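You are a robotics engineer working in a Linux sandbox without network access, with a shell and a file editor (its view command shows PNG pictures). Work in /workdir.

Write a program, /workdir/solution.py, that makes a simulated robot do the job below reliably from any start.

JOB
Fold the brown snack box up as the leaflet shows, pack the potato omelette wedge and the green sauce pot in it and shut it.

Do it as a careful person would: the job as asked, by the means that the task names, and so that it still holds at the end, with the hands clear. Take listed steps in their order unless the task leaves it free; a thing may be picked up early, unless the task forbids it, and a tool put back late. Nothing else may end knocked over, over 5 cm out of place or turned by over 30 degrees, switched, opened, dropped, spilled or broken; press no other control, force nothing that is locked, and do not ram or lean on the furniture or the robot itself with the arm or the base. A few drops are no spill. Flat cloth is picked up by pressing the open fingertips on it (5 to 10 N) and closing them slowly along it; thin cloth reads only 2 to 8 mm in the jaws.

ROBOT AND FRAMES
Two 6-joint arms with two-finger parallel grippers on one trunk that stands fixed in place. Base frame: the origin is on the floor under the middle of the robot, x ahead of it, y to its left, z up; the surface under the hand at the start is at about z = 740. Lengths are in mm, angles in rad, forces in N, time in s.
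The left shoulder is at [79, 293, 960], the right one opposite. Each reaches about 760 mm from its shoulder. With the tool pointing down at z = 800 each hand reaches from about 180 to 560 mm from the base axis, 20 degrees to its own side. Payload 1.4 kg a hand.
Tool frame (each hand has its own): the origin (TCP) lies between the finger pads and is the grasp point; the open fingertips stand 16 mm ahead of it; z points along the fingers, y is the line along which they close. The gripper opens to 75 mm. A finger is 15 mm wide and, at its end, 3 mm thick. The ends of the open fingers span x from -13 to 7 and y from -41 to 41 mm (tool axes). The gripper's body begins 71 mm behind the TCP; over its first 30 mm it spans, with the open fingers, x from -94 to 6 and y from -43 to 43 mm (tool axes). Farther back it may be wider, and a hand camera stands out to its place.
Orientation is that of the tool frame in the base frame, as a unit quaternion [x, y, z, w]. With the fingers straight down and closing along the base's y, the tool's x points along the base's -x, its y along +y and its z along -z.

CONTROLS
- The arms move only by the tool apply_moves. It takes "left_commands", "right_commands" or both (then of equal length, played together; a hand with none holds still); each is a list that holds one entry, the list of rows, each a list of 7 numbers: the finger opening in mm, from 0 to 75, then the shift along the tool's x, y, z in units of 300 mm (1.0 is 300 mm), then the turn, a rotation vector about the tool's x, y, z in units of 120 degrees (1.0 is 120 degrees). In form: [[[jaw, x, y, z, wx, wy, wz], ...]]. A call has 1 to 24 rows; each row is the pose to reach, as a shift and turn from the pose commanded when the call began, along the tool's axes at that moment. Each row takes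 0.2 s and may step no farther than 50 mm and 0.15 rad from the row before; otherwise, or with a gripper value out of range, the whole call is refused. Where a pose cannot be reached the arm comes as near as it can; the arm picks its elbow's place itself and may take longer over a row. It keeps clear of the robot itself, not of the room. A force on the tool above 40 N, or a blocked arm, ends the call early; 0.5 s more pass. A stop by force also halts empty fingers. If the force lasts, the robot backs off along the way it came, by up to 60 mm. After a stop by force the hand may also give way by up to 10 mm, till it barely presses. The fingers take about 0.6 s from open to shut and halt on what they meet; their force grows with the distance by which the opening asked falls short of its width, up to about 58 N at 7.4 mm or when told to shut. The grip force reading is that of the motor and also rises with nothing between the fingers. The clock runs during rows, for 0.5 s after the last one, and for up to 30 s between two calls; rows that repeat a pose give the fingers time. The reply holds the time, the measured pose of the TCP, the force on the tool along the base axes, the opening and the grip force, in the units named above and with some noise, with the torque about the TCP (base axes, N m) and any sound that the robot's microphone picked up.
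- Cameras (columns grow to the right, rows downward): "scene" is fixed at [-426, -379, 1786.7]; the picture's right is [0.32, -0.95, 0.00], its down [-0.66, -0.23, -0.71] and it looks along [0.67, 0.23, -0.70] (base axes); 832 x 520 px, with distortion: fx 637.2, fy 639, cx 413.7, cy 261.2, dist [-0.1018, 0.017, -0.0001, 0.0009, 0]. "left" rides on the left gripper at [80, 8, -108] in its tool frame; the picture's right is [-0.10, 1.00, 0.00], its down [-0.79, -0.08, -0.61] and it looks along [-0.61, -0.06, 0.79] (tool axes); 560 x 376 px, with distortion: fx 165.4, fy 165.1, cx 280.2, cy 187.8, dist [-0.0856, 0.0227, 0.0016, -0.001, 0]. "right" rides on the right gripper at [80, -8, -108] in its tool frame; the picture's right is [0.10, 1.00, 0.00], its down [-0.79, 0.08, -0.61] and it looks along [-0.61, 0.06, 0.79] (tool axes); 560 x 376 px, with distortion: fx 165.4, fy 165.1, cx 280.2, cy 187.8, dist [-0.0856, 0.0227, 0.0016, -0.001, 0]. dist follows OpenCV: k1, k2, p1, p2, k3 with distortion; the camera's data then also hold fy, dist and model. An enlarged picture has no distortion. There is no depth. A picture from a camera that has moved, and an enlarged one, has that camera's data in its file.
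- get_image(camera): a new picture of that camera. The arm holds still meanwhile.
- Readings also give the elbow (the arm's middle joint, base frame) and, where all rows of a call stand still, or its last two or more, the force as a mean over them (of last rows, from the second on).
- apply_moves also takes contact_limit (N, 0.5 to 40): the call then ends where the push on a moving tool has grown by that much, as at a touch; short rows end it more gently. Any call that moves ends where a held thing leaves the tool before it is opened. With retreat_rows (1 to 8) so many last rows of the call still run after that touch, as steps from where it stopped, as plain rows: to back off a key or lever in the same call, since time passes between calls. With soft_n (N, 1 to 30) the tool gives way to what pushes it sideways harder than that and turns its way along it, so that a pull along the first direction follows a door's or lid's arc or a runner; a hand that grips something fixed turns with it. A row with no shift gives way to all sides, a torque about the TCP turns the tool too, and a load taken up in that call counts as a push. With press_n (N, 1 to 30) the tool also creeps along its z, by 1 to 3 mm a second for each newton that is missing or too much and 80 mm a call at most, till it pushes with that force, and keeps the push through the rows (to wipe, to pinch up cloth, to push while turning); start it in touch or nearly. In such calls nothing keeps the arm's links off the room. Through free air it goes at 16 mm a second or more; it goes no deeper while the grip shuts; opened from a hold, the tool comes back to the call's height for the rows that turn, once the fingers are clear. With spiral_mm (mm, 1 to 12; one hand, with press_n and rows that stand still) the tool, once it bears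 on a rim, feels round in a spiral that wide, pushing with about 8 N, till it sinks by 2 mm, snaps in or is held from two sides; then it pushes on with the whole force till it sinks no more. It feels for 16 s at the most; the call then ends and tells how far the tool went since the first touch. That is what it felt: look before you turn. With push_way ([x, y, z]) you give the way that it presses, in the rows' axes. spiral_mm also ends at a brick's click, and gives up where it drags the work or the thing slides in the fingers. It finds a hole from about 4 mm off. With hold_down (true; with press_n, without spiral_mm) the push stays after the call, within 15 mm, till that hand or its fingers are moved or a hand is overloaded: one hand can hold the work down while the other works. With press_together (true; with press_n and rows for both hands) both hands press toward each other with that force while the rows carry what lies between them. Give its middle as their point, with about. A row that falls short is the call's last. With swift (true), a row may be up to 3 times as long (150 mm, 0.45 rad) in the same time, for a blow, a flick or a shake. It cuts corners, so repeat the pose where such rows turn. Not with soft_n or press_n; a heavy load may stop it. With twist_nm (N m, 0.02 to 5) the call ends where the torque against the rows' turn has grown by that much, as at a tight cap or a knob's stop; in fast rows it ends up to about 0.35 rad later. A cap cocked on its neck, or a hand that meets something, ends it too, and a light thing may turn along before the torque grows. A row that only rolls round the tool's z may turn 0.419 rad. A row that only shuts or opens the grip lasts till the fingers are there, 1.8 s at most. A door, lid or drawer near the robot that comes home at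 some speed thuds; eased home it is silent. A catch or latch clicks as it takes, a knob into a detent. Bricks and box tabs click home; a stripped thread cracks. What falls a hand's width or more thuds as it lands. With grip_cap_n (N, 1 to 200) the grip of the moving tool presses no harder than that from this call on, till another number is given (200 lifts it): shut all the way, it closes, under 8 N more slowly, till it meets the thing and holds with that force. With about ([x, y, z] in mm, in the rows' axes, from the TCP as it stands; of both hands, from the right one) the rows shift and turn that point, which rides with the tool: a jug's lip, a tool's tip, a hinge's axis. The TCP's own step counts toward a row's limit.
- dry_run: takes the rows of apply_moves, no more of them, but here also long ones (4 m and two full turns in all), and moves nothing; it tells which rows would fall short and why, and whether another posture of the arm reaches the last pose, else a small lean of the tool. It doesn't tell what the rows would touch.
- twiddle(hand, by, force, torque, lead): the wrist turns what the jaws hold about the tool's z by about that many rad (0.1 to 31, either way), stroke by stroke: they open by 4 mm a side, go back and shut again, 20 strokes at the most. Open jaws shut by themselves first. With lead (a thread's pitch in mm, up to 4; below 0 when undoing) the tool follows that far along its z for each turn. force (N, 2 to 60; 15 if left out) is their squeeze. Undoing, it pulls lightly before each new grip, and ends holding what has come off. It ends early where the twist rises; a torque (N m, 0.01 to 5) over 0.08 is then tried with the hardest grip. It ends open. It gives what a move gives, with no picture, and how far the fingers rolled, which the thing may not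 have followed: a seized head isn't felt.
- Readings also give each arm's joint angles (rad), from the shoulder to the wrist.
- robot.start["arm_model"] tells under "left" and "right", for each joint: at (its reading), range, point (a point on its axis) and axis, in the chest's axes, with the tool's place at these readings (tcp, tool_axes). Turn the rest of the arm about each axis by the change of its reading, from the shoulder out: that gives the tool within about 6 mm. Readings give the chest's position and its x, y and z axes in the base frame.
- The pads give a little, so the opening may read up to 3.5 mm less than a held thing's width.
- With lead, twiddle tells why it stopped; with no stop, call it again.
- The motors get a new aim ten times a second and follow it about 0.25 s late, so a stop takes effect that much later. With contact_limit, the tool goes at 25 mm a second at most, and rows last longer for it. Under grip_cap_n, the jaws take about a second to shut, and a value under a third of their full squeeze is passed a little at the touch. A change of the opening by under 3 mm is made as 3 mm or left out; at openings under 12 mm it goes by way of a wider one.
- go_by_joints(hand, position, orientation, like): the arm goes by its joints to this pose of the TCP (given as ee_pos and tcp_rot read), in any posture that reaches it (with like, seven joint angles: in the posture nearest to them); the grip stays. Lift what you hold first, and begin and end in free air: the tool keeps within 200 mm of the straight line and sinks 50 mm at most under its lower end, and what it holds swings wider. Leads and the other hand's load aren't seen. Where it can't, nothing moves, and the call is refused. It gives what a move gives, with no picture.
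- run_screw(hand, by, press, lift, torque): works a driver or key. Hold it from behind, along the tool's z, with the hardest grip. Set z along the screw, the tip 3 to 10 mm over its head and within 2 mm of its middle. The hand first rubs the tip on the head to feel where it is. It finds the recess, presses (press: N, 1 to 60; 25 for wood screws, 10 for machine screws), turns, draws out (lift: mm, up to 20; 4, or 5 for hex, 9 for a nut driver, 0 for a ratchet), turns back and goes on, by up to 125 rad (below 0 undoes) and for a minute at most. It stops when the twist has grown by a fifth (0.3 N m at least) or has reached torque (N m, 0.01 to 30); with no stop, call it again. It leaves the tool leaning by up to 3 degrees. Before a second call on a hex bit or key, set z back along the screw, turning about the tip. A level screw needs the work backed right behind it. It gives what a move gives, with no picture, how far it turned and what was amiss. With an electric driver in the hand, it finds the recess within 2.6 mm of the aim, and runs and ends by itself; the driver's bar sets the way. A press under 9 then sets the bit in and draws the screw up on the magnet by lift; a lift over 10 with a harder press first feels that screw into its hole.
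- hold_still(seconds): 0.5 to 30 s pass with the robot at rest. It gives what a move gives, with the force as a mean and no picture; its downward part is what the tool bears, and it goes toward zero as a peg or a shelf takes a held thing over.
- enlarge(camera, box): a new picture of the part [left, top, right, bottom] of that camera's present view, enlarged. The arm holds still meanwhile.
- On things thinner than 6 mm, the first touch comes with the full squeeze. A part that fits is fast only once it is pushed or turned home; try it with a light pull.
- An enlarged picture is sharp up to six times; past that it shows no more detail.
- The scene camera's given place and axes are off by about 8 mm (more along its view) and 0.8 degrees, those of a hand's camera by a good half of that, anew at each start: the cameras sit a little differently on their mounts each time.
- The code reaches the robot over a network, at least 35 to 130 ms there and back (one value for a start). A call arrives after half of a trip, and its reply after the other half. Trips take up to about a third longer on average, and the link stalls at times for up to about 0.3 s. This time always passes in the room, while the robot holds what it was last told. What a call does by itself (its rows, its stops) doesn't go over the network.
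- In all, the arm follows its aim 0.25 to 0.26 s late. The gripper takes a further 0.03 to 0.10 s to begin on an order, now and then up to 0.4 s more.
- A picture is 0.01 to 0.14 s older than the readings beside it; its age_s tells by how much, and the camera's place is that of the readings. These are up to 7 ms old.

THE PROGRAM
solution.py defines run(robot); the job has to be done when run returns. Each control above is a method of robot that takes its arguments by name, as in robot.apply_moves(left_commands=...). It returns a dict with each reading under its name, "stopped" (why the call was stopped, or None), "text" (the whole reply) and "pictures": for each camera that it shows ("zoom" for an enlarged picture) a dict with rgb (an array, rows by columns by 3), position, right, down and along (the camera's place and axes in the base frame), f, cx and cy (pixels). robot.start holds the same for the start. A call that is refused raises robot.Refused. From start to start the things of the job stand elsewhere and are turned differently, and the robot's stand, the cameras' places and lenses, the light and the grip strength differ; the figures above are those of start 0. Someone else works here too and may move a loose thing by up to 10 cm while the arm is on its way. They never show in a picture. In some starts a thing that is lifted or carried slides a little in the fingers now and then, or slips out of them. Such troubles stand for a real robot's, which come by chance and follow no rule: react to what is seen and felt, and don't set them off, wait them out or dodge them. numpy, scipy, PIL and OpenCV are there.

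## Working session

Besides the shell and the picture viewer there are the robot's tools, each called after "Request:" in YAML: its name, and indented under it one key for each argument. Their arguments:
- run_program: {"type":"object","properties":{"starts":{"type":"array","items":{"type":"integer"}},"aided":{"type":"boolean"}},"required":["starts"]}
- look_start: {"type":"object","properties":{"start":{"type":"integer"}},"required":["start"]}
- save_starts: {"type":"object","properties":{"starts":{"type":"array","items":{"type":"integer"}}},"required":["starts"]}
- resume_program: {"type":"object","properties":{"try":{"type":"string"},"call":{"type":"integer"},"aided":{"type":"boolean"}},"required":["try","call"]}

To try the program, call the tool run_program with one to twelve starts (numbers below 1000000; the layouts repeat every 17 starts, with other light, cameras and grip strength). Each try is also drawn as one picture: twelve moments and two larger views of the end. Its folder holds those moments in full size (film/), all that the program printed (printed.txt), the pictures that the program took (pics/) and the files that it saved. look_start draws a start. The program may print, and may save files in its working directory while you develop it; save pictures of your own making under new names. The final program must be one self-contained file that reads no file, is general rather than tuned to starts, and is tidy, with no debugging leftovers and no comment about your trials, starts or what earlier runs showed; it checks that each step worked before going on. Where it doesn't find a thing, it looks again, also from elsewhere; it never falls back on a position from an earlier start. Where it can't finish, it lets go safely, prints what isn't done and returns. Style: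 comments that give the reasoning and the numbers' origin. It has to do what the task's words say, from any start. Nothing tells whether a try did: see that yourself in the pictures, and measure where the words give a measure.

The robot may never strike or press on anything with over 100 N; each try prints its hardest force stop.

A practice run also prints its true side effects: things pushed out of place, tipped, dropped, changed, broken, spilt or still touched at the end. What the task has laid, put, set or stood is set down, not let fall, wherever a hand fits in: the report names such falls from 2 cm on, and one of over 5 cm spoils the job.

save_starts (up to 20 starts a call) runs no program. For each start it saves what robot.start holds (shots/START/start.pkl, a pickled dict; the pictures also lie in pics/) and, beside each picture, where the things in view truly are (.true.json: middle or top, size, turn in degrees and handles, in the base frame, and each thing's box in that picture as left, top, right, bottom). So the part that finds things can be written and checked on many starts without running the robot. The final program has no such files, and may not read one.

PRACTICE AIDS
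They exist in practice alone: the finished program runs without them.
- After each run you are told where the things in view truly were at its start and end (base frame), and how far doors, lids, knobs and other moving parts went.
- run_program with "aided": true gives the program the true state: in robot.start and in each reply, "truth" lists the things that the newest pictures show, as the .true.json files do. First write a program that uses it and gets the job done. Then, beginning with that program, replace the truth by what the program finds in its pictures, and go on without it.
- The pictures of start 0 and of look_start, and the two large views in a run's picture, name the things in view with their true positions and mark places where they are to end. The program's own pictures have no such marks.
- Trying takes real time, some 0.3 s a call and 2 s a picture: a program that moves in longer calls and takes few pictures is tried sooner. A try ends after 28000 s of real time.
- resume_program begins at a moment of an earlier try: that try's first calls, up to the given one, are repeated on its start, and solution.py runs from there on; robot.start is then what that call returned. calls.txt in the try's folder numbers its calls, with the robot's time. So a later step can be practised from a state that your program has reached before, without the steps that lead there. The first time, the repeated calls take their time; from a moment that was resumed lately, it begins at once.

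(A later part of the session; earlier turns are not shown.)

```bash
cd /workdir; ls; wc -l src/*.py
```

```text
dev
lg
pics
runs
shots
solution.py
src
start0
v.png
v2.png
view_all.py
   192 src/a_geo.py
   238 src/b_arm.py
   240 src/c_room.py
   408 src/d_eyes.py
    14 src/data40.py
    52 src/dry.py
   307 src/e_strokes.py
     9 src/ed.py
   373 src/f_hands.py
   390 src/g_job.py
    25 src/ld.py
     7 src/show40.py
    26 src/sim.py
     6 src/t.py
    20 src/t2.py
    11 src/t3.py
    13 src/v.py
    77 src/x_aid.py
    31 src/x_data.py
    18 src/x_drag.py
    16 src/x_flap.py
    21 src/x_pinch.py
    20 src/x_shy.py
  2514 total
```

```bash
cd /workdir/src; cat g_job.py
```

```text
# ------------------------------------------------------------------ the job

# Card springs back by some 60 degrees, so each fold goes far past square and is held there for a while:
# the place along the crease, the angle, the seconds, and where the other hand may pin the blank.
BESIDE_WALLS = [(x, y) for x in (0, -25, 25) for y in (95, -100, -150)]
FOLDS = {
    'wall+': (-15, 159, 7, BESIDE_WALLS),
    'wall-': (15, 159, 7, BESIDE_WALLS),
    'flap': (0, 171, 10, [(x, y) for x in (0, -25, 25) for y in (-100, -140, -165)]),
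}
LID_RANGES = {'back': (0, 92), 'lid': (-20, 40), 'flap': (80, 120)}
ALWAYS = slice(None)


class Job(Hands):
    """The leaflet's steps."""

    def __init__(self, robot):
        super().__init__(robot)
        self.tries = collections.Counter()
        self.extra_tilt = collections.Counter()
        self.prepared = self.raised_once = self.set_back = False

    def prepare(self):
        # Straight up first, the arm that stands farther inward last, so that neither sweeps over the table.
        for arm in sorted(self.arms, key=lambda arm: -arm.side * arm.aim[1, 3]):
            self.travel(arm, self.raised(arm, arm.q[0]), 75)
            self.go_home(arm)
        self.survey()
        self.find_blank(self.overview)
        agree, sought = np.sum([self.fit(view, (22, 14, 8, 4, 3)) for view in self.overview], 0)
        if agree < .6 * sought:
            self.box = None
            raise Setback('the flat box is not to be seen')
        self.find_surroundings()
        for arm in self.arms:
            self.calibrate(arm)
        self.find_surroundings()
        self.prepared = True

    def find_surroundings(self):
        self.find_leaflet(self.overview)
        self.find_table_edge(self.overview)
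        for name in GRIP:
            self.find_thing(name, self.overview, (520, 100), 340)

    def lift(self, name):
        """Nothing gets under a flat panel. So pinch it between its edge and the card behind its crease, and tip the hand."""
        plan = self.arrange([(pinches(name, self.angles, 2.3),)])
        arm, (path,), (out, hinge) = plan.arm, plan.paths, crease_frame(name)[0].T[:2, :3]
        top = math.degrees(distance(path[1], path[3])[1])
        T = about(path[1][:3, 3], hinge * rad(self.extra_tilt[name])) @ path[1]
        self.press(arm, [path[0], T], 75, 17)
        self.unsure = {name: (0, 28)}
        arm.jaw = 44
        self.move(arm, [(T, 44, -17 * UP)], hold=4, grip_cap_n=7)
        width = arm.opening
        T = shift(T, out * (out @ (self.tips_in_box(arm) - T[:3, 3])))
        for tips, squeeze in ((range(1, 5), 7), ([4, 4, 4, 5, 6, 8, 10, *np.arange(top, 11, -3)[::-1], *[top] * 10], 12)):
            self.move(arm, [(about(T[:3, 3] - out * width / 2, -hinge * rad(k)) @ T, 44, -20 * UP) for k in tips], grip_cap_n=squeeze)
        held, T = arm.opening > 48, arm.aim
        arm.jaw = min(arm.opening + 7, 75)
        self.go(arm, [(T, arm.jaw, -8 * UP), (T, arm.jaw, -3 * UP), T, shift(T, 6 * UP), shift(T, 50 * UP)], hold=0, grip_cap_n=200)
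        if not held:
            # The tilt shares the push between the fingers: too little and the outer one rides over the edge,
            # too much and the inner one slides across the crease.
            self.extra_tilt[name] += .7 * (width > 69) - .7 * (width < 57)
        self.expect(**{name: 12})
        self.inspect(self.unsure, 1)

    def sweep(self, arm, path, way, pushes):
        """Lead the shut fingertips in from outside and along a way of (pose, way out of the panel)."""
        first, out = way[0]
        self.approach(arm, path[0], 0)
        self.move(arm, [shift(first, 12 * out + 6 * UP), shift(first, 12 * out), first], step=10, hold=0)
        self.move(arm, [(T, 0, -push * out) for (T, out), push in zip(way, np.linspace(*pushes, len(way)))])

    def fold(self, name):
        along, peak, seconds, spots = FOLDS[name]
        states = [self.angles] + [{**self.angles, name: k} for k in (90, peak)]
        plan = self.arrange([(folds(name, self.angles, along, peak), (holds(spots, states), ALWAYS))])
        arm, mate, (path, hold) = plan.arm, self.other(plan.arm), plan.paths
        self.go_home(arm)
        self.press(mate, hold, 50, 16)
        stages = [self.angles[name], *np.arange(peak, self.angles[name] + 3, -7)[::-1]]
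        way = [fold_pose(name, {**self.angles, name: k}, along, path[0][:3, :3]) for k in stages]
        ear = name.replace('wall', 'ear')
        self.unsure = {name: (0, 130)} if name == 'flap' else {name: (0, 130), ear: (-60, 20)}
        self.sweep(arm, path, way, (1, 4))
        self.wait(min(30, seconds * self.tries['fold', name]))
        self.move(arm, [T for (T, _), k in zip(way, stages) if k > 65][::-2], hold=0)
        self.expect(**{**dict.fromkeys(self.unsure, -20), name: 95})
        self.withdraw(arm)
        self.let_up(mate)
        self.inspect(self.unsure)

    def fold_ear(self, name, peak=150):
        """The other hand holds the side wall just short of upright: beyond that the ear would catch on the floor."""
        wall, side = name.replace('ear', 'wall'), 1 if name == 'ear+' else -1
        upright = {**self.angles, wall: 88}
        plan = self.arrange([(ear_pushes(name, upright, peak), (wall_grips(wall, upright), ALWAYS))])
        arm, mate, (path, (over, grip)) = plan.arm, self.other(plan.arm), plan.paths
        slant = side * cosd(self.angles[wall]) * X_WAY
        self.go_home(arm)
        self.approach(mate, shift(over, 50 * slant), 40)
        self.move(mate, [shift(grip, 20 * UP + 30 * slant), shift(grip, 4 * UP)], hold=0)
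        self.move(mate, [(shift(grip, 4 * UP), 10), (grip, 3), (grip, 0, -4 * UP), (grip, 0, -10 * UP)], hold=3)
        self.expect(**{wall: 88})
        stages = [self.angles[name], *np.arange(peak, self.angles[name] + 3, -10)[::-1]]
        way = [ear_pose(name, {**upright, name: k}, path[0][:3, :3])[::2] for k in stages]
        self.unsure = {wall: (70, 110), name: (-40, 130)}
        self.sweep(arm, path, way, (1.5, 1.5))
        self.wait(min(30, 8 * self.tries['fold_ear', name]))
        self.move(arm, [T for (T, _), k in zip(way, stages) if k > 60][::-2], hold=0)
        self.expect(**{name: 90})
        self.withdraw(arm)
        self.go_home(arm)
        self.expect(**{wall: 90})
        self.let_go(mate)
        self.inspect(self.unsure)

    def fold_front(self):
        """Front wall up and inner wall over in one stroke; then a press on the ridge sets the tabs in their slots."""
        pins = holds([(x, y) for x in (0, -25, 25) for y in (-25, -45)], [self.angles] * 2)
        plan = self.arrange([(front_strokes(self.angles, -35 * side), (pins, slice(1, None)),
                              (ridge_presses(self.angles, 64 * side), slice(-1, None))) for side in (1, -1)])
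        arm, mate, (path, hold, ridge) = plan.arm, self.other(plan.arm), plan.paths
        self.go_home(arm)
        self.press(mate, hold, 50, 18)
        self.approach(arm, path[0], 0)
        way = front_path(self.angles, *plan.tag)
        self.unsure = {'front': (0, 100), 'inner': (0, 130)}
        self.move(arm, [shift(way[0][0], [0, 25, 6]), shift(way[0][0], [0, 25, 0]), way[0][0]], step=10, hold=0)
        for part in (way[:10], way[10:20], way[20:]):
            self.move(arm, [(T, jaw, -out) for T, jaw, out, _ in part], step=12, twist=.07, hold=0)
        self.heard = ''
        self.move(arm, [(path[-1], 12)])
        self.move(arm, [(path[-1], 0)], hold=6, grip_cap_n=25)
        self.expect(front=90, top=54, inner=126, **{'ear+': 90, 'ear-': 90})
        if not 2.5 < arm.opening < 12:
            raise Setback('the front wall is not between the fingers')
        self.let_up(mate)
        for offset in (0, -2, 2):
            if self.heard.count('click') < 2:
                self.press_ridge(mate, arm, shift(ridge, offset * Y_WAY))
        self.go_home(mate)
        # Unless the tabs hold it, the front wall springs back to about 52 degrees.
        clicked = 'click' in self.heard
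        self.expect(**{'top': 88, 'inner': 92} if clicked else {'front': 52, 'top': 34, 'inner': 76})
        self.let_go(arm, 40 if clicked else 75)
        self.inspect({'front': (20, 100)} if clicked else self.unsure)
        self.latched = self.angles['front'] > 80 and clicked
        if self.latched:
            self.expect(**dict.fromkeys(('wall+', 'wall-', 'front'), 90))

    def press_ridge(self, arm, holder, path):
        """The tabs snap in at about 24 N, provided that the other hand's grip lets the inner wall slide."""
        self.approach(arm, path[0], 0)
        T = path[1]
        self.move(arm, [shift(T, 8 * UP), shift(T, 3 * UP), T])
        self.go(holder, [(holder.aim, 0)], hold=4, grip_cap_n=4)
        for force in range(4, 37, 4):
            self.move(arm, [(T, 0, -force * UP)], hold=3)
            _, y, z = self.tips_in_box(arm)
            if self.heard.count('click') >= 2 or z < 44:
                break
            T = shift(T, np.clip(.6 * (55 - y), -2, 2) * Y_WAY)
        self.move(arm, [(T, 0, -force / 2 * UP), T], hold=0)
        self.go(holder, [(holder.aim, 0)], hold=4, grip_cap_n=25)
        self.move(arm, [path[0]])

    def raise_lid(self):
        """The creases of back wall and lid stay where they are put, so this goes on from wherever they are."""
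        up, leaning = {**self.angles, 'back': 91, 'lid': 11}, {**self.angles, 'back': 62, 'lid': 8}
        lifted = self.angles if self.angles['back'] > 6 else {**self.angles, 'back': 14, 'lid': 6}
        parts = [flap_lifts(self.angles)] if self.angles['back'] <= 6 else []
        parts += [flap_hooks(up)] if self.raised_once else [lid_raises(lifted), flap_hooks(up)]
        plan = self.arrange([(wall_handles('front', self.angles, up, leaning), *((strokes, slice(2, 3)) for strokes in parts))],
                            *self.shutting(leaning))
        holder, arm = plan.arm, self.other(plan.arm)
        self.go_home(arm)
        self.grip_wall(holder, plan.paths[0])
        self.go(holder, [(holder.aim, 0, -4 * UP)])
        self.unsure = LID_RANGES
        if self.angles['back'] <= 6:
            path = self.choose(arm, flap_lifts(self.angles))
            self.approach(arm, path[0], 36)
            self.move(arm, [path[1], (path[1], 0)], hold=6, grip_cap_n=15)
            self.move(arm, path[2:], step=15, hold=5)
            self.move(arm, [path[3], (path[3], 30), path[3], path[3] @ pose(-50 * UP)], hold=2, grip_cap_n=200)
            self.expect(back=14, lid=6)
            self.inspect({**LID_RANGES, 'back': (0, 30)}, 2, arm)
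            if self.angles['back'] + self.angles['lid'] < 8:
                raise Setback('the lid has not come off the table')
        if not self.raised_once:
            path = self.choose(arm, lid_raises(self.angles))
            self.approach(arm, shift(path[0], 60 * UP), 0)
            self.unsure = LID_RANGES
            self.move(arm, [path[0], shift(path[1], -25 * Y_WAY), *path[1:]], step=10, hold=3)
            self.move(arm, [shift(path[-1], [0, -50, 20])], step=15)
            self.expect(back=91, lid=11)
            self.inspect(LID_RANGES, 2, arm)
            if self.angles['back'] < 86:
                raise Setback('the back wall is not upright')
            self.raised_once = True
        path = self.choose(arm, flap_hooks(self.angles))
        self.approach(arm, path[0], 0)
        self.unsure = LID_RANGES
        self.move(arm, path[1:], step=10)
        self.wait(4)
        self.move(arm, [path[4], path[3], shift(path[3], 12 * Y_WAY), shift(path[3], [0, 12, 60])], step=15)
        self.expect(back=62, lid=8)
        self.let_go(holder)
        self.inspect(LID_RANGES)

    def flap_edge(self):
        return apply(panel_frames(self.angles)['flap'], [0, -294.6, 0])

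    def pack(self, name):
        """The pot goes into one half and the wedge into the other, clear of the strip that the flap will take."""
        if name not in self.things:
            self.seek(name)
        if self.in_box(name):
            return self.packed.add(name)
        places = np.array([pose([x, y, CARD], turn(z=yaw)) for x in (-41, -34, -27, 27, 34, 41) for y in (-15, -3, 9)
                           for yaw in range(0, 360, 30 if name == 'pot' else 15) if name == 'wedge' or abs(x) > 30])
        outline = apply(places, FOOTPRINT[name])
        room = np.minimum(72 - abs(outline[..., 0]), np.minimum(38 - outline[..., 1], outline[..., 1] + 52)).min(1)
        for other in self.packed:
            room = np.minimum(room, footprint_distance(other, inv(self.box) @ self.things[other], outline).min(1) - 8)
        if not self.carry(name, places[room > 0], -.5 * np.minimum(room[room > 0], 8)):
            return self.park(name, [self.box])
        views = self.look_inside()
        self.find_thing(name, views, self.box[:3, 3], 100, CARD)
        if name in self.things and self.in_box(name):
            self.packed.add(name)

    def in_box(self, name):
        return np.less(abs(apply(inv(self.box), self.things[name][:3, 3])[:2]), (70, 50)).all()

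    def look_inside(self):
        T = pose([0, 50, 230] - ANY @ CAMERA[:3, 3], ANY)[ANY @ [-sind(18), 0, cosd(18)] @ unit([0, -50, -230]) > cosd(16)]
        T = np.concatenate([shift(T, [x, 0, z]) for x in (0, -25, 25) for z in (0, 40)])
        plan = self.best_plan(self.box, [(Strokes([T], 0, [self.angles]),)], effort=1)
        self.go_home(self.other(plan.arm))
        self.travel(plan.arm, self.box @ plan.paths[0][0], 0)
        views = [self.snap(plan.arm)]
        self.follow(views)
        return views

    def shutting(self, angles):
        """The demands of lower_lid and tuck_flap."""
        lowered = {**angles, 'back': 91, 'lid': 36}
        return ([(front_stops(angles, lowered), (lid_pushes(angles, 36), slice(1, 2)))],
                [(corner_pinches({**lowered, 'lid': 24}),)])

    def lower_lid(self):
        """The creases take 0.1 N m. Until the lid slopes enough to be pushed downward, that would slide the box."""
        plan = self.arrange(*self.shutting(self.angles))
        stopper, arm, (stop, path) = plan.arm, self.other(plan.arm), plan.paths
        self.go_home(arm)
        self.approach(stopper, stop[0], 0)
        self.move(stopper, [shift(stop[1], 15 * Y_WAY), stop[1]], step=10)
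        self.approach(arm, path[0], 0)
        self.unsure = {'back': (40, 92), 'lid': (0, 60), 'flap': (85, 115)}
        self.move(arm, [path[1], *((T, 0, Y_WAY - UP / 2) for T in path[2:])], step=8, hold=3)
        self.expect(back=91, lid=28)
        self.move(arm, [shift(path[-1], [0, -30, 25])], step=15)
        self.move(stopper, [shift(stop[1], [0, 40, 20])], step=15)
        self.inspect(self.unsure)

    def tuck_flap(self):
        """Left to itself the flap would land on the front wall, so one hand keeps it bent in on the way down."""
        plan = self.arrange([(corner_pinches(self.angles),)])
        arm, (T, jaws, states) = plan.arm, corner_path(self.angles, *plan.tag)
        self.approach(arm, T[0], jaws[0])
        self.unsure = {'back': (70, 92), 'lid': (10, 95)}
        self.move(arm, [T[1], (T[2], jaws[2])], step=8, hold=5, grip_cap_n=200)
        # A push straight down turns the lid without sliding the box.
        self.move(arm, [(step, jaws[2], -1.5 * UP) for step in T[2:-2]], step=5, twist=.05, hold=4)
        self.move(arm, [(T[-2], jaws[-2])], step=5, hold=3)
        self.expect(lid=states[-1]['lid'] - 4)
        self.move(arm, T[-1:])
        self.inspect(self.unsure)

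    def press_lid(self):
        """The lid sinks between the side walls. With the flap outside it would stay 10 degrees or more short of level."""
        plan = self.arrange([(lid_pushes(self.angles, 92),)])
        arm, (path,) = plan.arm, plan.paths
        self.approach(arm, shift(path[0], 30 * UP), 0)
        self.unsure = {'back': (70, 92), 'lid': (50, 96)}
        self.move(arm, [path[0], path[1], *((T, 0, -1.5 * UP) for T in path[2:])], step=5)
        for force in (2, 3, 5):
            self.move(arm, [(path[-1], 0, -force * UP)], hold=3)
        self.expect(back=91, lid=89)
        self.let_up(arm)
        self.inspect(self.unsure)

    def lift_or_fold(self, name):
        """At 7 degrees a panel's edge is 7 mm up, enough for a fingertip; if one has missed it, ask for more."""
        return self.lift if self.angles[name] < (10 if self.tries['fold', name] else 7) else self.fold, name

    def next_step(self):
        """What the leaflet and the job call for, given what was last seen: a method and its arguments."""
        angles = self.angles
        if not self.prepared:
            return self.prepare,
        if not self.latched:
            # The inner wall's edge is eased off the table first: later the ears leave the hand no room to tip.
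            if angles['front'] + angles['top'] + angles['inner'] < (7 if angles['ear+'] < 45 else 4):
                return self.lift, 'inner'
            for wall, ear in (('wall+', 'ear+'), ('wall-', 'ear-')):
                if angles[wall] < 90 - 2 * self.tries['fold', wall] and angles[ear] < 45:
                    return self.lift_or_fold(wall)
            for ear in ('ear+', 'ear-'):
                if angles[ear] < 72:
                    return self.fold_ear, ear
            return self.fold_front,
        if not self.packed:
            if angles['flap'] < 85 and angles['back'] < 6:
                return self.lift_or_fold('flap')
            if not self.raised_once or self.flap_edge()[1] > -52:
                return self.raise_lid,
        for name in GRIP:
            if name not in self.packed:
                return self.pack, name
        for step, reached in ((self.lower_lid, 108), (self.tuck_flap, 157), (self.press_lid, 176)):
            if angles['back'] + angles['lid'] < reached:
                return step,

    def hands_off(self):
        """Get both hands clear without dropping anything."""
        if self.load:
            arm, name, taken = self.load
            if arm.opening > GRIP[name][0] - 15:
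                self.travel(arm, shift(taken, 100 * UP), pace=.5)
                self.go(arm, [shift(taken, 15 * UP), taken], step=8, hold=2)
                self.release_load(arm)
            self.load = None
        for arm in self.arms:
            if self.box is not None and arm.aim[2, 3] < TABLE + 190:
                # A front wall that has not latched spreads, and would wedge itself between half-open fingers.
                self.let_go(arm, min(75, arm.opening + (75 if 'front' in self.unsure else 16)) if arm.opening > 1.5 else 0)
        for arm in self.arms:
            self.go_home(arm)

    def recover(self):
        """After a setback, look at everything afresh."""
        self.hands_off()
        if self.prepared:
            self.survey()
            self.follow(self.overview)
            for name in set(GRIP) - self.packed:
                self.find_thing(name, self.overview, (520, 100), 340)
            if self.unsure:
                self.measure(self.overview, self.unsure)
                self.inspect(self.unsure)
        self.set_back = False

    def work(self):
        for step, *arguments in iter(lambda: (self.recover,) if self.set_back else self.next_step(), None):
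            key = step.__name__, *arguments
            self.tries[key] += 1
            if self.tries[key] > (20 if self.set_back else 7):
                return
            try:
                step(*arguments)
            except Setback as why:
                print(f"{' '.join(key)}: {why}")
                self.set_back = True

    def not_done(self):
        shut = self.latched and self.next_step() is None
        missing = [] if self.latched and self.raised_once else ['the box is not folded up']
        missing += [f'the {name} is not packed' for name in GRIP if name not in self.packed]
        return missing + ([] if shut else ['the lid is not shut'])


def run(robot):
    finish(Job(robot))


def finish(job):
    job.work()
    for _ in range(3):
        with contextlib.suppress(Setback):
            job.hands_off()
            break
    print('Not done: ' + ', '.join(job.not_done()) if job.not_done() else 'Done.')
```

Request:
resume_program:
  try: "049_start32"
  call: 348
  aided: true

```text
start 32: the program ran to its end; ended at 936 s after 49 calls; force stops 0; side effects: none; picture: runs/054_start32/film.png
truly, at the start (base frame, mm): brown snack box middle [378.0, -58.0, 741.0], turned 154.0 degrees; potato omelette wedge middle [494.0, 197.0, 752.0], turned 100.0 degrees; brown snack box inside top [377.0, -59.0, 742.0], turned 154.0 degrees; green sauce pot middle [610.0, -80.0, 752.0], turned 157.0 degrees; brown snack box back wall middle [336.0, -142.0, 741.0], turned to -0.0 degrees (shut 90.0, open 0.0); brown snack box right ear middle [317.0, 71.0, 741.0], turned to -0.0 degrees (shut 90.0, open 0.0); brown snack box right side wall middle [277.0, -9.0, 741.0], turned to -0.0 degrees (shut 90.0, open 0.0); brown snack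 box inner wall middle [448.0, 85.0, 741.0], turned to -0.0 degrees (shut 90.0, open 0.0); brown snack box lid middle [297.0, -222.0, 741.0], turned to -0.0 degrees (shut 90.0, open 0.0); brown snack box wall top middle [434.0, 55.0, 741.0], turned to -0.0 degrees (shut 90.0, open 0.0); brown snack box front wall middle [419.0, 25.0, 741.0], turned to -0.0 degrees (shut 90.0, open 0.0); brown snack box left side wall middle [478.0, -108.0, 741.0], turned to -0.0 degrees (shut 90.0, open 0.0); brown snack box lid flap middle [259.0, -298.0, 741.0], turned to 0.0 degrees (shut 90.0, open 0.0); brown snack box left ear middle [517.0, -28.0, 741.0], turned to -0.0 degrees (shut 90.0, open 0.0); leaflet middle [475.0, -439.0, 873.0], turned -132.0 degrees
truly, at the end (base frame, mm): brown snack box middle [445.0, -88.0, 741.0], turned 136.0 degrees; green sauce pot middle [409.0, -78.0, 754.0], turned 113.0 degrees; leaflet middle [475.0, -439.0, 873.0], turned -132.0 degrees; brown snack box back wall middle [403.0, -132.0, 772.0], turned to 92.5 degrees (shut 90.0, open 0.0); brown snack box lid middle [445.0, -89.0, 805.0], turned to 85.1 degrees (shut 90.0, open 0.0); brown snack box left side wall middle [504.0, -145.0, 772.0], turned to 88.7 degrees (shut 90.0, open 0.0); brown snack box right side wall middle [387.0, -31.0, 772.0], turned to 88.7 degrees (shut 90.0, open 0.0); brown snack box wall top middle [487.0, -45.0, 803.0], turned to 83.7 degrees (shut 90.0, open 0.0); brown snack box lid flap middle [479.0, -53.0, 782.0], turned to 110.6 degrees (shut 90.0, open 0.0); brown snack box inner wall middle [485.0, -47.0, 773.0], turned to 95.6 degrees (shut 90.0, open 0.0); brown snack box front wall middle [489.0, -44.0, 772.0], turned to 89.6 degrees (shut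 90.0, open 0.0)
truly, parts that move: brown snack box back wall turns from 90 (shut) to 0 (open) degrees: -0 at the start, -0.8 to 93.6 on the way, 92.5 at the end; brown snack box right ear turns from 90 (shut) to 0 (open) degrees: -0 at the start, -0 to 90.7 on the way, 90 at the end; brown snack box right side wall turns from 90 (shut) to 0 (open) degrees: -0 at the start, -0 to 89.1 on the way, 88.7 at the end; brown snack box inner wall turns from 90 (shut) to 0 (open) degrees: -0 at the start, -0 to 95.6 on the way, 95.6 at the end; brown snack box lid turns from 90 (shut) to 0 (open) degrees: -0 at the start, -0 to 85.1 on the way, 85.1 at the end; brown snack box wall top turns from 90 (shut) to 0 (open) degrees: -0 at the start, -0 to 86.9 on the way, 83.7 at the end; brown snack box front wall turns from 90 (shut) to 0 (open) degrees: -0 at the start, -0 to 90.4 on the way, 89.6 at the end; brown snack box left side wall turns from 90 (shut) to 0 (open) degrees: -0 at the start, -0 to 89.1 on the way, 88.7 at the end
Done.
t936 n397 lower_lid,tuck_flap,press_lid,None,None
```

```bash
cd /workdir/src; cat a_geo.py c_room.py
```

```text
"""Fold the flat snack box, pack the omelette wedge and the sauce pot, and shut the lid.

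The box is a chain of rigid panels. One filter fits that model to the hand cameras' pictures and so
follows the box's place, every crease's angle and the arms' own errors. Each step is chosen from the
angles last seen, so a step that did not work is done again. Lengths are in mm, forces in N, crease
angles in degrees. Poses are 4 x 4 matrices; a hand's pose is that of the middle of its fingertips.
"""
import collections
import contextlib
import copy
import itertools
import math
import re

import cv2
import numpy as np

HANDS = ('left', 'right')
TABLE = 740.0
UP = np.array([0, 0, 1.0])
rad = math.radians


class Setback(Exception):
    """A step cannot go on as planned; the hands withdraw and the job is looked at afresh."""


# ------------------------------------------------------------------ geometry

def sind(angle):
    return math.sin(rad(angle))


def cosd(angle):
    return math.cos(rad(angle))


def norm(v):
    return np.linalg.norm(v, axis=-1)


def unit(v):
    v = np.asarray(v, float)
    return v / (norm(v)[..., None] + 1e-12)


def rot(vector):
    return cv2.Rodrigues(np.array(vector, float))[0]


def turn(x=0, y=0, z=0):
    """The rotation whose vector is given in degrees."""
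    return rot(np.radians([x, y, z]))


def rot_vector(R):
    w = np.array([R[2, 1] - R[1, 2], R[0, 2] - R[2, 0], R[1, 0] - R[0, 1]]) / 2
    sine, cosine = norm(w), (np.trace(R) - 1) / 2
    if sine < 1e-4 and cosine < 0:
        return cv2.Rodrigues(R)[0][:, 0]
    return w * (math.atan2(sine, cosine) / sine if sine > 1e-9 else 1)


def nearest_rotation(columns):
    U, _, V = np.linalg.svd(np.array(columns, float).T)
    return U @ V


def axes(z, x):
    z = unit(z)
    x = unit(x - z * np.dot(x, z))
    return np.c_[x, np.cross(z, x), z]


def pose(place, R=np.eye(3)):
    """One pose, or an array of them where places or rotations are stacked."""
    place = np.asarray(place, float)
    T = np.zeros(np.broadcast_shapes(place.shape[:-1], R.shape[:-2]) + (4, 4))
    T[..., :3, :3], T[..., :3, 3], T[..., 3, 3] = R, place, 1
    return T


def on_table(x, y, yaw=0):
    return pose([x, y, TABLE], turn(z=yaw))


def flat(T):
    """The reverse of on_table."""
    return np.array([T[0, 3], T[1, 3], math.degrees(math.atan2(T[1, 0], T[0, 0]))])


def inv(T):
    return pose(-T[:3, :3].T @ T[:3, 3], T[:3, :3].T)


def apply(T, points):
    return np.asarray(points, float) @ np.swapaxes(T[..., :3, :3], -1, -2) + (
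        T[:3, 3] if T.ndim == 2 else T[..., None, :3, 3])


def shift(T, by):
    T = T.copy()
    T[..., :3, 3] += by
    return T


def about(point, vector):
    R = rot(vector)
    return pose(point - R @ np.asarray(point, float), R)


def between(A, B, part):
    R = A[:3, :3] @ rot(rot_vector(A[:3, :3].T @ B[:3, :3]) * part)
    return pose(A[:3, 3] + (B[:3, 3] - A[:3, 3]) * part, R)


def distance(A, B):
    """The shift (mm) and the turn (rad) between two poses."""
    return norm(A[:3, 3] - B[:3, 3]), norm(rot_vector(A[:3, :3].T @ B[:3, :3]))


# ------------------------------------------------------------------ the box and the things
# Box frame: origin under the middle of the floor, y toward the front wall, z up.
# The outlines are the die-cut's, measured on the flat blank.

CARD = 1.6


def mirrored(*half):
    return list(half) + [(-x, y) for x, y in half[::-1]]


def sided(sign, *corners):
    return [(sign * x, y) for x, y in corners][::sign]


# name: (parent, a point on the crease, direction away from the crease, outline anticlockwise)
WALL = (81, -59.6), (142.6, -59.6), (142.6, 59.6), (81, 59.6)
EAR = (82.5, 59.6), (141.2, 59.6), (141.2, 99.5), (131.5, 118.8), (82.5, 118.8)
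PANELS = {
    'floor': (None, None, None, mirrored((81, -62), (81, 62))),
    'wall+': ('floor', (81, 0), (1, 0), sided(1, *WALL)),
    'wall-': ('floor', (-81, 0), (-1, 0), sided(-1, *WALL)),
    'ear+': ('wall+', (0, 59.6), (0, 1), sided(1, *EAR)),
    'ear-': ('wall-', (0, 59.6), (0, 1), sided(-1, *EAR)),
    'front': ('floor', (0, 62), (0, 1), mirrored((82, 62), (82, 124))),
    'top': ('front', (0, 124), (0, 1), mirrored((78.7, 124), (78.7, 129))),
    'inner': ('top', (0, 129), (0, 1), mirrored((78.5, 129), (75.5, 188.2))),
    'back': ('floor', (0, -62), (0, -1), mirrored((80.6, -124), (80.6, -62))),
    'lid': ('back', (0, -124), (0, -1), mirrored((77.2, -241), (77.2, -124))),
    'flap': ('lid', (0, -241), (0, -1), mirrored((61.4, -294.6), (73.1, -241))),
}
NAMES = list(PANELS)
CREASES = NAMES[1:]
OUTLINES = {name: np.array(panel[3], float) for name, panel in PANELS.items()}

# Footprints in each thing's own frame. The pot is 54 across its lid; the wedge is a sector of
# radius 75 and 38 degrees whose origin is its centre of weight, 47 from the point.
HEIGHT = {'pot': 25, 'wedge': 24}
FOOTPRINT = {
    'pot': np.array([(27 * cosd(a), 27 * sind(a), 0) for a in range(0, 360, 20)]),
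    'wedge': np.array([(-47, 0, 0)] + [(75 * cosd(a) - 47, 75 * sind(a), 0) for a in (-19, -9, 0, 9, 19)]),
}


def panel_frames(angles):
    """For each panel, the pose that takes it from the flat blank to its folded place."""
    frames = {'floor': np.eye(4)}
    for name in CREASES:
        parent, point, (dx, dy), _ = PANELS[name]
        frames[name] = frames[parent] @ about([*point, CARD / 2], np.array([dy, -dx, 0]) * rad(angles.get(name, 0)))
    return frames


def panel_corners(angles):
    frames = panel_frames(angles)
    return [apply(frames[name], np.c_[xy, np.full(len(xy), CARD / 2)]) for name, xy in OUTLINES.items()]


def panel_distance(name, frame, points):
    local = apply(inv(frame), points)
    beside = np.maximum(np.maximum(OUTLINES[name].min(0) - local[..., :2], local[..., :2] - OUTLINES[name].max(0)), 0)
    return np.sqrt((beside ** 2).sum(-1) + (local[..., 2] - CARD / 2) ** 2) - CARD / 2


def crease_frame(name):
    """A frame on the middle of a crease of the flat blank, x across the panel; and the panel's width."""
    _, point, across, _ = PANELS[name]
    middle = OUTLINES[name].mean(0)
    origin = middle + np.dot(point - middle, across) * np.array(across)
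    return pose([*origin, 0], axes(UP, [*across, 0])), ((OUTLINES[name] - origin) @ across).max()


# ------------------------------------------------------------------ keeping clear

def fine_hand():
    """The gripper as spheres: x, y, z, radius, and the share of the opening that moves each along y."""
    spheres = []
    # A finger tapers: for each depth behind its tip, its thickness, its far side in x and a count.
    for z, thick, side, count in ((-2, 2.4, -6, 3), (-8, 3.2, -11, 3), (-15, 4.2, -18, 3), (-23, 5.6, -25, 4),
                                  (-32, 7.5, -33, 4), (-43, 11.5, -43, 4), (-56, 17, -58, 4), (-74, 23, -92, 5)):
        spheres += [(x, s * thick / 2, z, thick / 2, s / 2) for s in (1, -1)
                    for x in np.linspace(side + thick / 2, 6 - thick / 2, count)]
    spheres += [(x, y, -97, 14, 0) for x in (-82, -44, -6) for y in (-32, 0, 32)]  # rail
    spheres += [(-44, 0, z, 31, 0) for z in (-125, -155, -190)]  # motor
    spheres += [(x, 0, -138, 7, 0) for x in (5, 25, 45, 65)] + [(90, 0, -136, 26, 0)]  # camera on its stalk
    return np.array(spheres)


FINE = fine_hand()
FINGERS = FINE[:, 4] != 0
COARSE = np.array([(x, s * y, z, r, s / 2) for s in (1, -1)
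                   for x, y, z, r in ((0, 1, -4, 7), (-6, 2, -20, 13), (-15, 4, -38, 21), (-26, 8, -58, 30))]
                  + [(x, y, -88, 25, 0) for x in (-72, -16) for y in (-22, 22)]
                  + [(-44, 0, z, 33, 0) for z in (-125, -155, -190)] + [(45, 0, -138, 15, 0), (90, 0, -136, 26, 0)])
ARM_RADII = np.r_[COARSE[:, 3], 36, 36, 48, 38, 55, 52, 44, 38, 40]  # the hand, then the points of Arm.posture


def hand_points(model, T, jaw):
    jaw = np.broadcast_to(jaw, T.shape[:-2])
    return apply(T, model[:, :3] + np.multiply.outer(jaw, model[:, 4])[..., None] * [0, 1, 0])


def arm_points(arm, T, jaw):
    return np.concatenate([hand_points(COARSE, T, jaw), arm.posture(T)[2]], -2)


def between_arms(X, Y):
    """The room between two arms, given as arm_points; the robot's own check needs 18 mm, as it misreads their places."""
    X, Y, radii = X.astype('f4'), Y.astype('f4'), ARM_RADII.astype('f4')
    squares = (X * X).sum(-1)[..., :, None] + (Y * Y).sum(-1)[..., None, :] - 2 * X @ np.swapaxes(Y, -1, -2)
    return (np.sqrt(np.maximum(squares, 0)) - radii[:, None] - radii).min((-1, -2)) - 18


def solid_distance(excess):
    """Distance from a solid, given how far points lie beyond each of its square faces."""
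    return norm(np.maximum(excess, 0)) + np.minimum(excess.max(-1), 0)


def beam_distance(points):
    """The beam that carries the arms reaches out to x = 166, between z = 793 and 859."""
    return solid_distance(abs(points - [0, 0, 826]) - [166, 465, 33])


def footprint_distance(name, place, points):
    corners = apply(place, FOOTPRINT[name])[:, :2]
    outward = unit((np.roll(corners, -1, 0) - corners)[:, ::-1] * [1, -1])
    return (points[..., :2] @ outward.T - (corners * outward).sum(1)).max(-1)


def box_room(T, jaw, angles, touch=()):
    """The room between hand poses in the box frame and the table or the panels that stand up.

    The fingers may meet the panels named in touch, and their ends may meet whatever lies flat.
    """
    X, radii = hand_points(FINE, T, jaw), FINE[:, 3]
    room = (X[..., 2] - radii)[..., FINE[:, 2] < -20].min(-1) + 2
    for name, frame in panel_frames(angles).items():
        if frame[2, 2] < .97 or abs(frame[2, 3]) > 30:
            use = ~FINGERS if name in touch else slice(None)
            room = np.minimum(room, (panel_distance(name, frame, X[..., use, :]) - radii[use]).min(-1) - 1)
    return room


def merit(room):
    """Room is welcome up to 15 mm, and a lack of it weighs heavily."""
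    return np.minimum(room, 15) + .02 * np.minimum(room, 60) + 4 * np.minimum(room, 0)


def apart_merit(gap):
    return .5 * np.minimum(gap, 25) + 4 * np.minimum(gap, 0)


Plan = collections.namedtuple('Plan', 'merit room arm paths tag')


class Strokes:
    """Alternative paths for one hand in the box frame, given step by step with the creases' angles at each."""

    def __init__(self, steps, jaw, states, touch=(), cost=0, tags=None):
        T = np.stack(steps, 1)
        jaw, cost = np.broadcast_to(jaw, T.shape[1]), np.broadcast_to(cost, len(T))
        keep, room = np.arange(len(T)), np.full(len(T), 99.0)
        for step, angles in enumerate(states):
            room = np.minimum(room, box_room(T[keep, step], jaw[step], angles, touch))
            good = room >= min(-6, room.max())
            keep, room = keep[good], room[good]
        # Some strokes are tight by their nature; the roomiest of them then counts as having enough.
        room = np.maximum(room, room * 10 / np.clip(room.max(), 1, 10))
        self.T, self.jaw, self.room, self.cost = T[keep], jaw, room, cost[keep]
        self.tags = [None if tags is None else tags[i] for i in keep]


class Planner(Rig):
    """Knows where things stand, and finds ways and strokes that keep clear of them."""

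    def __init__(self, robot):
        super().__init__(robot)
        self.box = None
        self.angles = dict.fromkeys(CREASES, 0.0)
        self.things = {}  # name: pose of its underside
        self.leaflet = None  # pose of the middle of its lower edge, y toward its back
        self.edge = None  # the table's near edge: inward normal and offset

    def leaflet_distance(self, points):
        """The leaflet is an A3 sheet that leans at 63 degrees on a prop 193 deep."""
        if self.leaflet is None:
            return np.full(points.shape[:-1], 999.0)
        x, y, z = np.moveaxis(apply(inv(self.leaflet), points), -1, 0)
        profile = np.maximum(np.maximum(.452 * z - .892 * y, .976 * (y - 193) + .217 * z), z - 265)
        return solid_distance(np.stack([profile, abs(x) - 210], -1))

    def inside_edge(self, points):
        return points[..., :2] @ self.edge[0] - self.edge[1]

    def room(self, arm, T, jaw, ignore=()):
        """For each pose, the room left by the robot itself, the leaflet and the loose things."""
        X = arm_points(arm, T, jaw)
        room = (np.minimum(beam_distance(X), self.leaflet_distance(X) - 4) - ARM_RADII).min(-1) - 6
        # The robot refuses to bring fingers, gripper and wrist nearer to its trunk than this.
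        P = apply(T, [[0, 0, -16], [-44, 0, -90], [-44, 0, -182]])
        room = np.minimum(room, (P[..., 0] - [206, 246, 240] + np.maximum(P[..., 2] - 950, 0)).min(-1))
        for name, place in self.things.items():
            near = (norm(T[..., :3, 3] - place[:3, 3]) < 220) & (T[..., 2, 3] < TABLE + 80)
            if name not in ignore and near.any():
                P = hand_points(FINE, T[near], np.broadcast_to(jaw, near.shape)[near])
                beyond = np.stack([footprint_distance(name, place, P), P[..., 2] - place[2, 3] - HEIGHT[name]], -1)
                room[near] = np.minimum(room[near], (solid_distance(beyond) - FINE[:, 3]).min(-1) - 3)
        return room

    def rate(self, arm, strokes, box, ignore=(), count=250):
        """The best choices among strokes for the box at that pose: their indices, room and merit."""
        T = box @ strokes.T
        q, spare, _ = arm.posture(T)
        flips = abs(np.diff(q, axis=1)).max((1, 2), initial=0) > 2.5
        room = np.where(flips, -99, np.minimum(strokes.room, spare.min(1)))
        order = np.argsort(strokes.cost - merit(room))[:3 * count]
        T, room = T[order], room[order]
        room = np.minimum(room, self.room(arm, T, strokes.jaw, ignore).min(1))
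        # Fingertips that come down to the table's height need the table under them.
        tips = hand_points(COARSE[[0, 4]], T, strokes.jaw)
        room = np.minimum(room, np.where(tips[..., 2] < TABLE + 16, self.inside_edge(tips) - 8, 99).min((1, 2)))
        score = merit(room) - strokes.cost[order]
        best = np.argsort(-score)[:count]
        return order[best], room[best], score[best]

    def plan(self, arm, box, lead, *others, ignore=(), effort=4):
        """Choose from lead for this arm and from each (strokes, steps of lead meanwhile) for the other arm."""
        index, room, score = self.rate(arm, lead, box, ignore, 10 * effort)
        X, chosen, mate = arm_points(arm, box @ lead.T[index], lead.jaw), [], self.other(arm)
        for strokes, meanwhile in others:
            if room.max() < -25:
                return Plan(-999, room.max(), arm, None, None)
            own, own_room, own_score = self.rate(mate, strokes, box, ignore, 120 * effort // strokes.T.shape[1])
            Y = arm_points(mate, box @ strokes.T[own, 1:], strokes.jaw[1:])
            gap = np.array([between_arms(x[meanwhile, None, None], Y).min((0, 2)) for x in X])
            total = own_score + apart_merit(gap)
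            pick = total.argmax(1)
            score = score + total.max(1)
            room = np.minimum(room, np.minimum(own_room[pick], gap[np.arange(len(pick)), pick]))
            chosen.append(strokes.T[own[pick]])
        best = score.argmax()
        return Plan(score[best], room[best], arm, [lead.T[index[best]]] + [T[best] for T in chosen], lead.tags[index[best]])

    def choose(self, arm, strokes):
        """The best of the strokes for one arm while the other stays where it is."""
        index, room, score = self.rate(arm, strokes, self.box)
        gap = self.from_other(arm, self.box @ strokes.T[index], strokes.jaw).min(1)
        best = np.argmax(score + apart_merit(gap))
        if min(room[best], gap[best]) < -8:
            raise Setback(f'the {arm.name} hand has no room')
        return strokes.T[index[best]]

    def from_other(self, arm, T, jaw):
        mate = self.other(arm)
        return between_arms(arm_points(arm, T, jaw), arm_points(mate, mate.aim, mate.jaw))

    def free_room(self, arm, T, jaw):
        """For each pose, the room left by everything, with nothing to be touched."""
        room = np.minimum(self.room(arm, T, jaw), self.from_other(arm, T, jaw))
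        if self.box is not None:
            room = np.minimum(room, box_room(inv(self.box) @ T, jaw, self.angles))
        return room

    def raised(self, arm, inward=0, lift=-.1, elbow=1.55, wrist=1.45):
        """A pose given by its joints that has the fingertips above the leaflet's top (z = 1005)."""
        return arm.real(np.array([inward, lift, elbow, wrist, np.pi / 2, 0]), slack=0)[0]

    def go_home(self, arm):
        if distance(arm.aim, self.raised(arm))[0] > 15:
            self.travel(arm, self.raised(arm))

    def way(self, arm, goal, jaw):
        """A way by the joints to the goal, straight if that is clear, else over and around; and its room."""
        def over(T, z, back=0):
            return shift(T, [*(arm.points[0] - T[:3, 3])[:2] * back, max(z - T[2, 3], 0)])

        home, best = self.raised(arm), None
        detours = [[]] + [[over(arm.aim, *v), over(goal, *v)] for v in ((860,), (930,), (900, .18), (980, .18), (1030,))]
        detours += [[home]] + [[over(arm.aim, *v), home, over(goal, *v)] for v in ((900,), (950, .18), (1030,))]
        for detour in detours:
            corners = np.clip(arm.posture(np.array([arm.aim, *detour, goal]))[0], arm.low + .03, arm.high - .03)
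            corners[:, 2] = np.maximum(corners[:, 2], .5)  # keeps the elbow off its straight, singular pose
            path = []
            for q0, q1 in zip(corners, corners[1:]):
                count = math.ceil(abs((q1 - q0) * [1.6, 1.6, 1.2, 1, 1, 1]).max() / .12 + 1e-6)
                path += [arm.real(q0 + (q1 - q0) * (i + 1) / count, slack=0)[0] for i in range(count)]
            path = np.array(path[:-1] + [goal])
            dip = min(arm.aim[2, 3], goal[2, 3]) - path[:, 2, 3].min()
            room = min(self.free_room(arm, path, max(jaw, arm.jaw)).min(), 25 - dip)
            if best is None or room > best[1] + 3:
                best = path, room
            if room > 12:
                break
        return best

    def travel(self, arm, goal, jaw=None, pace=1):
        jaw = arm.jaw if jaw is None else jaw
        path, room = self.way(arm, goal, jaw)
        if room < min(-6, self.free_room(arm, arm.aim[None], arm.jaw)[0]):
            raise Setback(f'the {arm.name} hand has no clear way')
        if not arm.anchored:
            self.anchor(arm)
        self.go(arm, [(T, jaw) for T in path], step=60 * pace, twist=.2 * pace)

    def withdraw(self, arm, length=80):
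        """Leave the box by the straight way that keeps clearest of it."""
        ways = unit([UP, -arm.aim[:3, 2], UP - arm.aim[:3, 2]]
                    + [[cosd(a), sind(a), rise] for a in range(0, 360, 30) for rise in (.3, 1, 2.5)])
        T = pose(arm.aim[:3, 3] + length * ways[:, None] * np.linspace(.15, 1, 6)[:, None], arm.aim[:3, :3])
        room = np.minimum(self.free_room(arm, T, arm.jaw), arm.posture(T)[1])
        self.go(arm, [T[np.argmax(merit(room).sum(1) + 6 * ways[:, 2]), -1]], hold=0)
```

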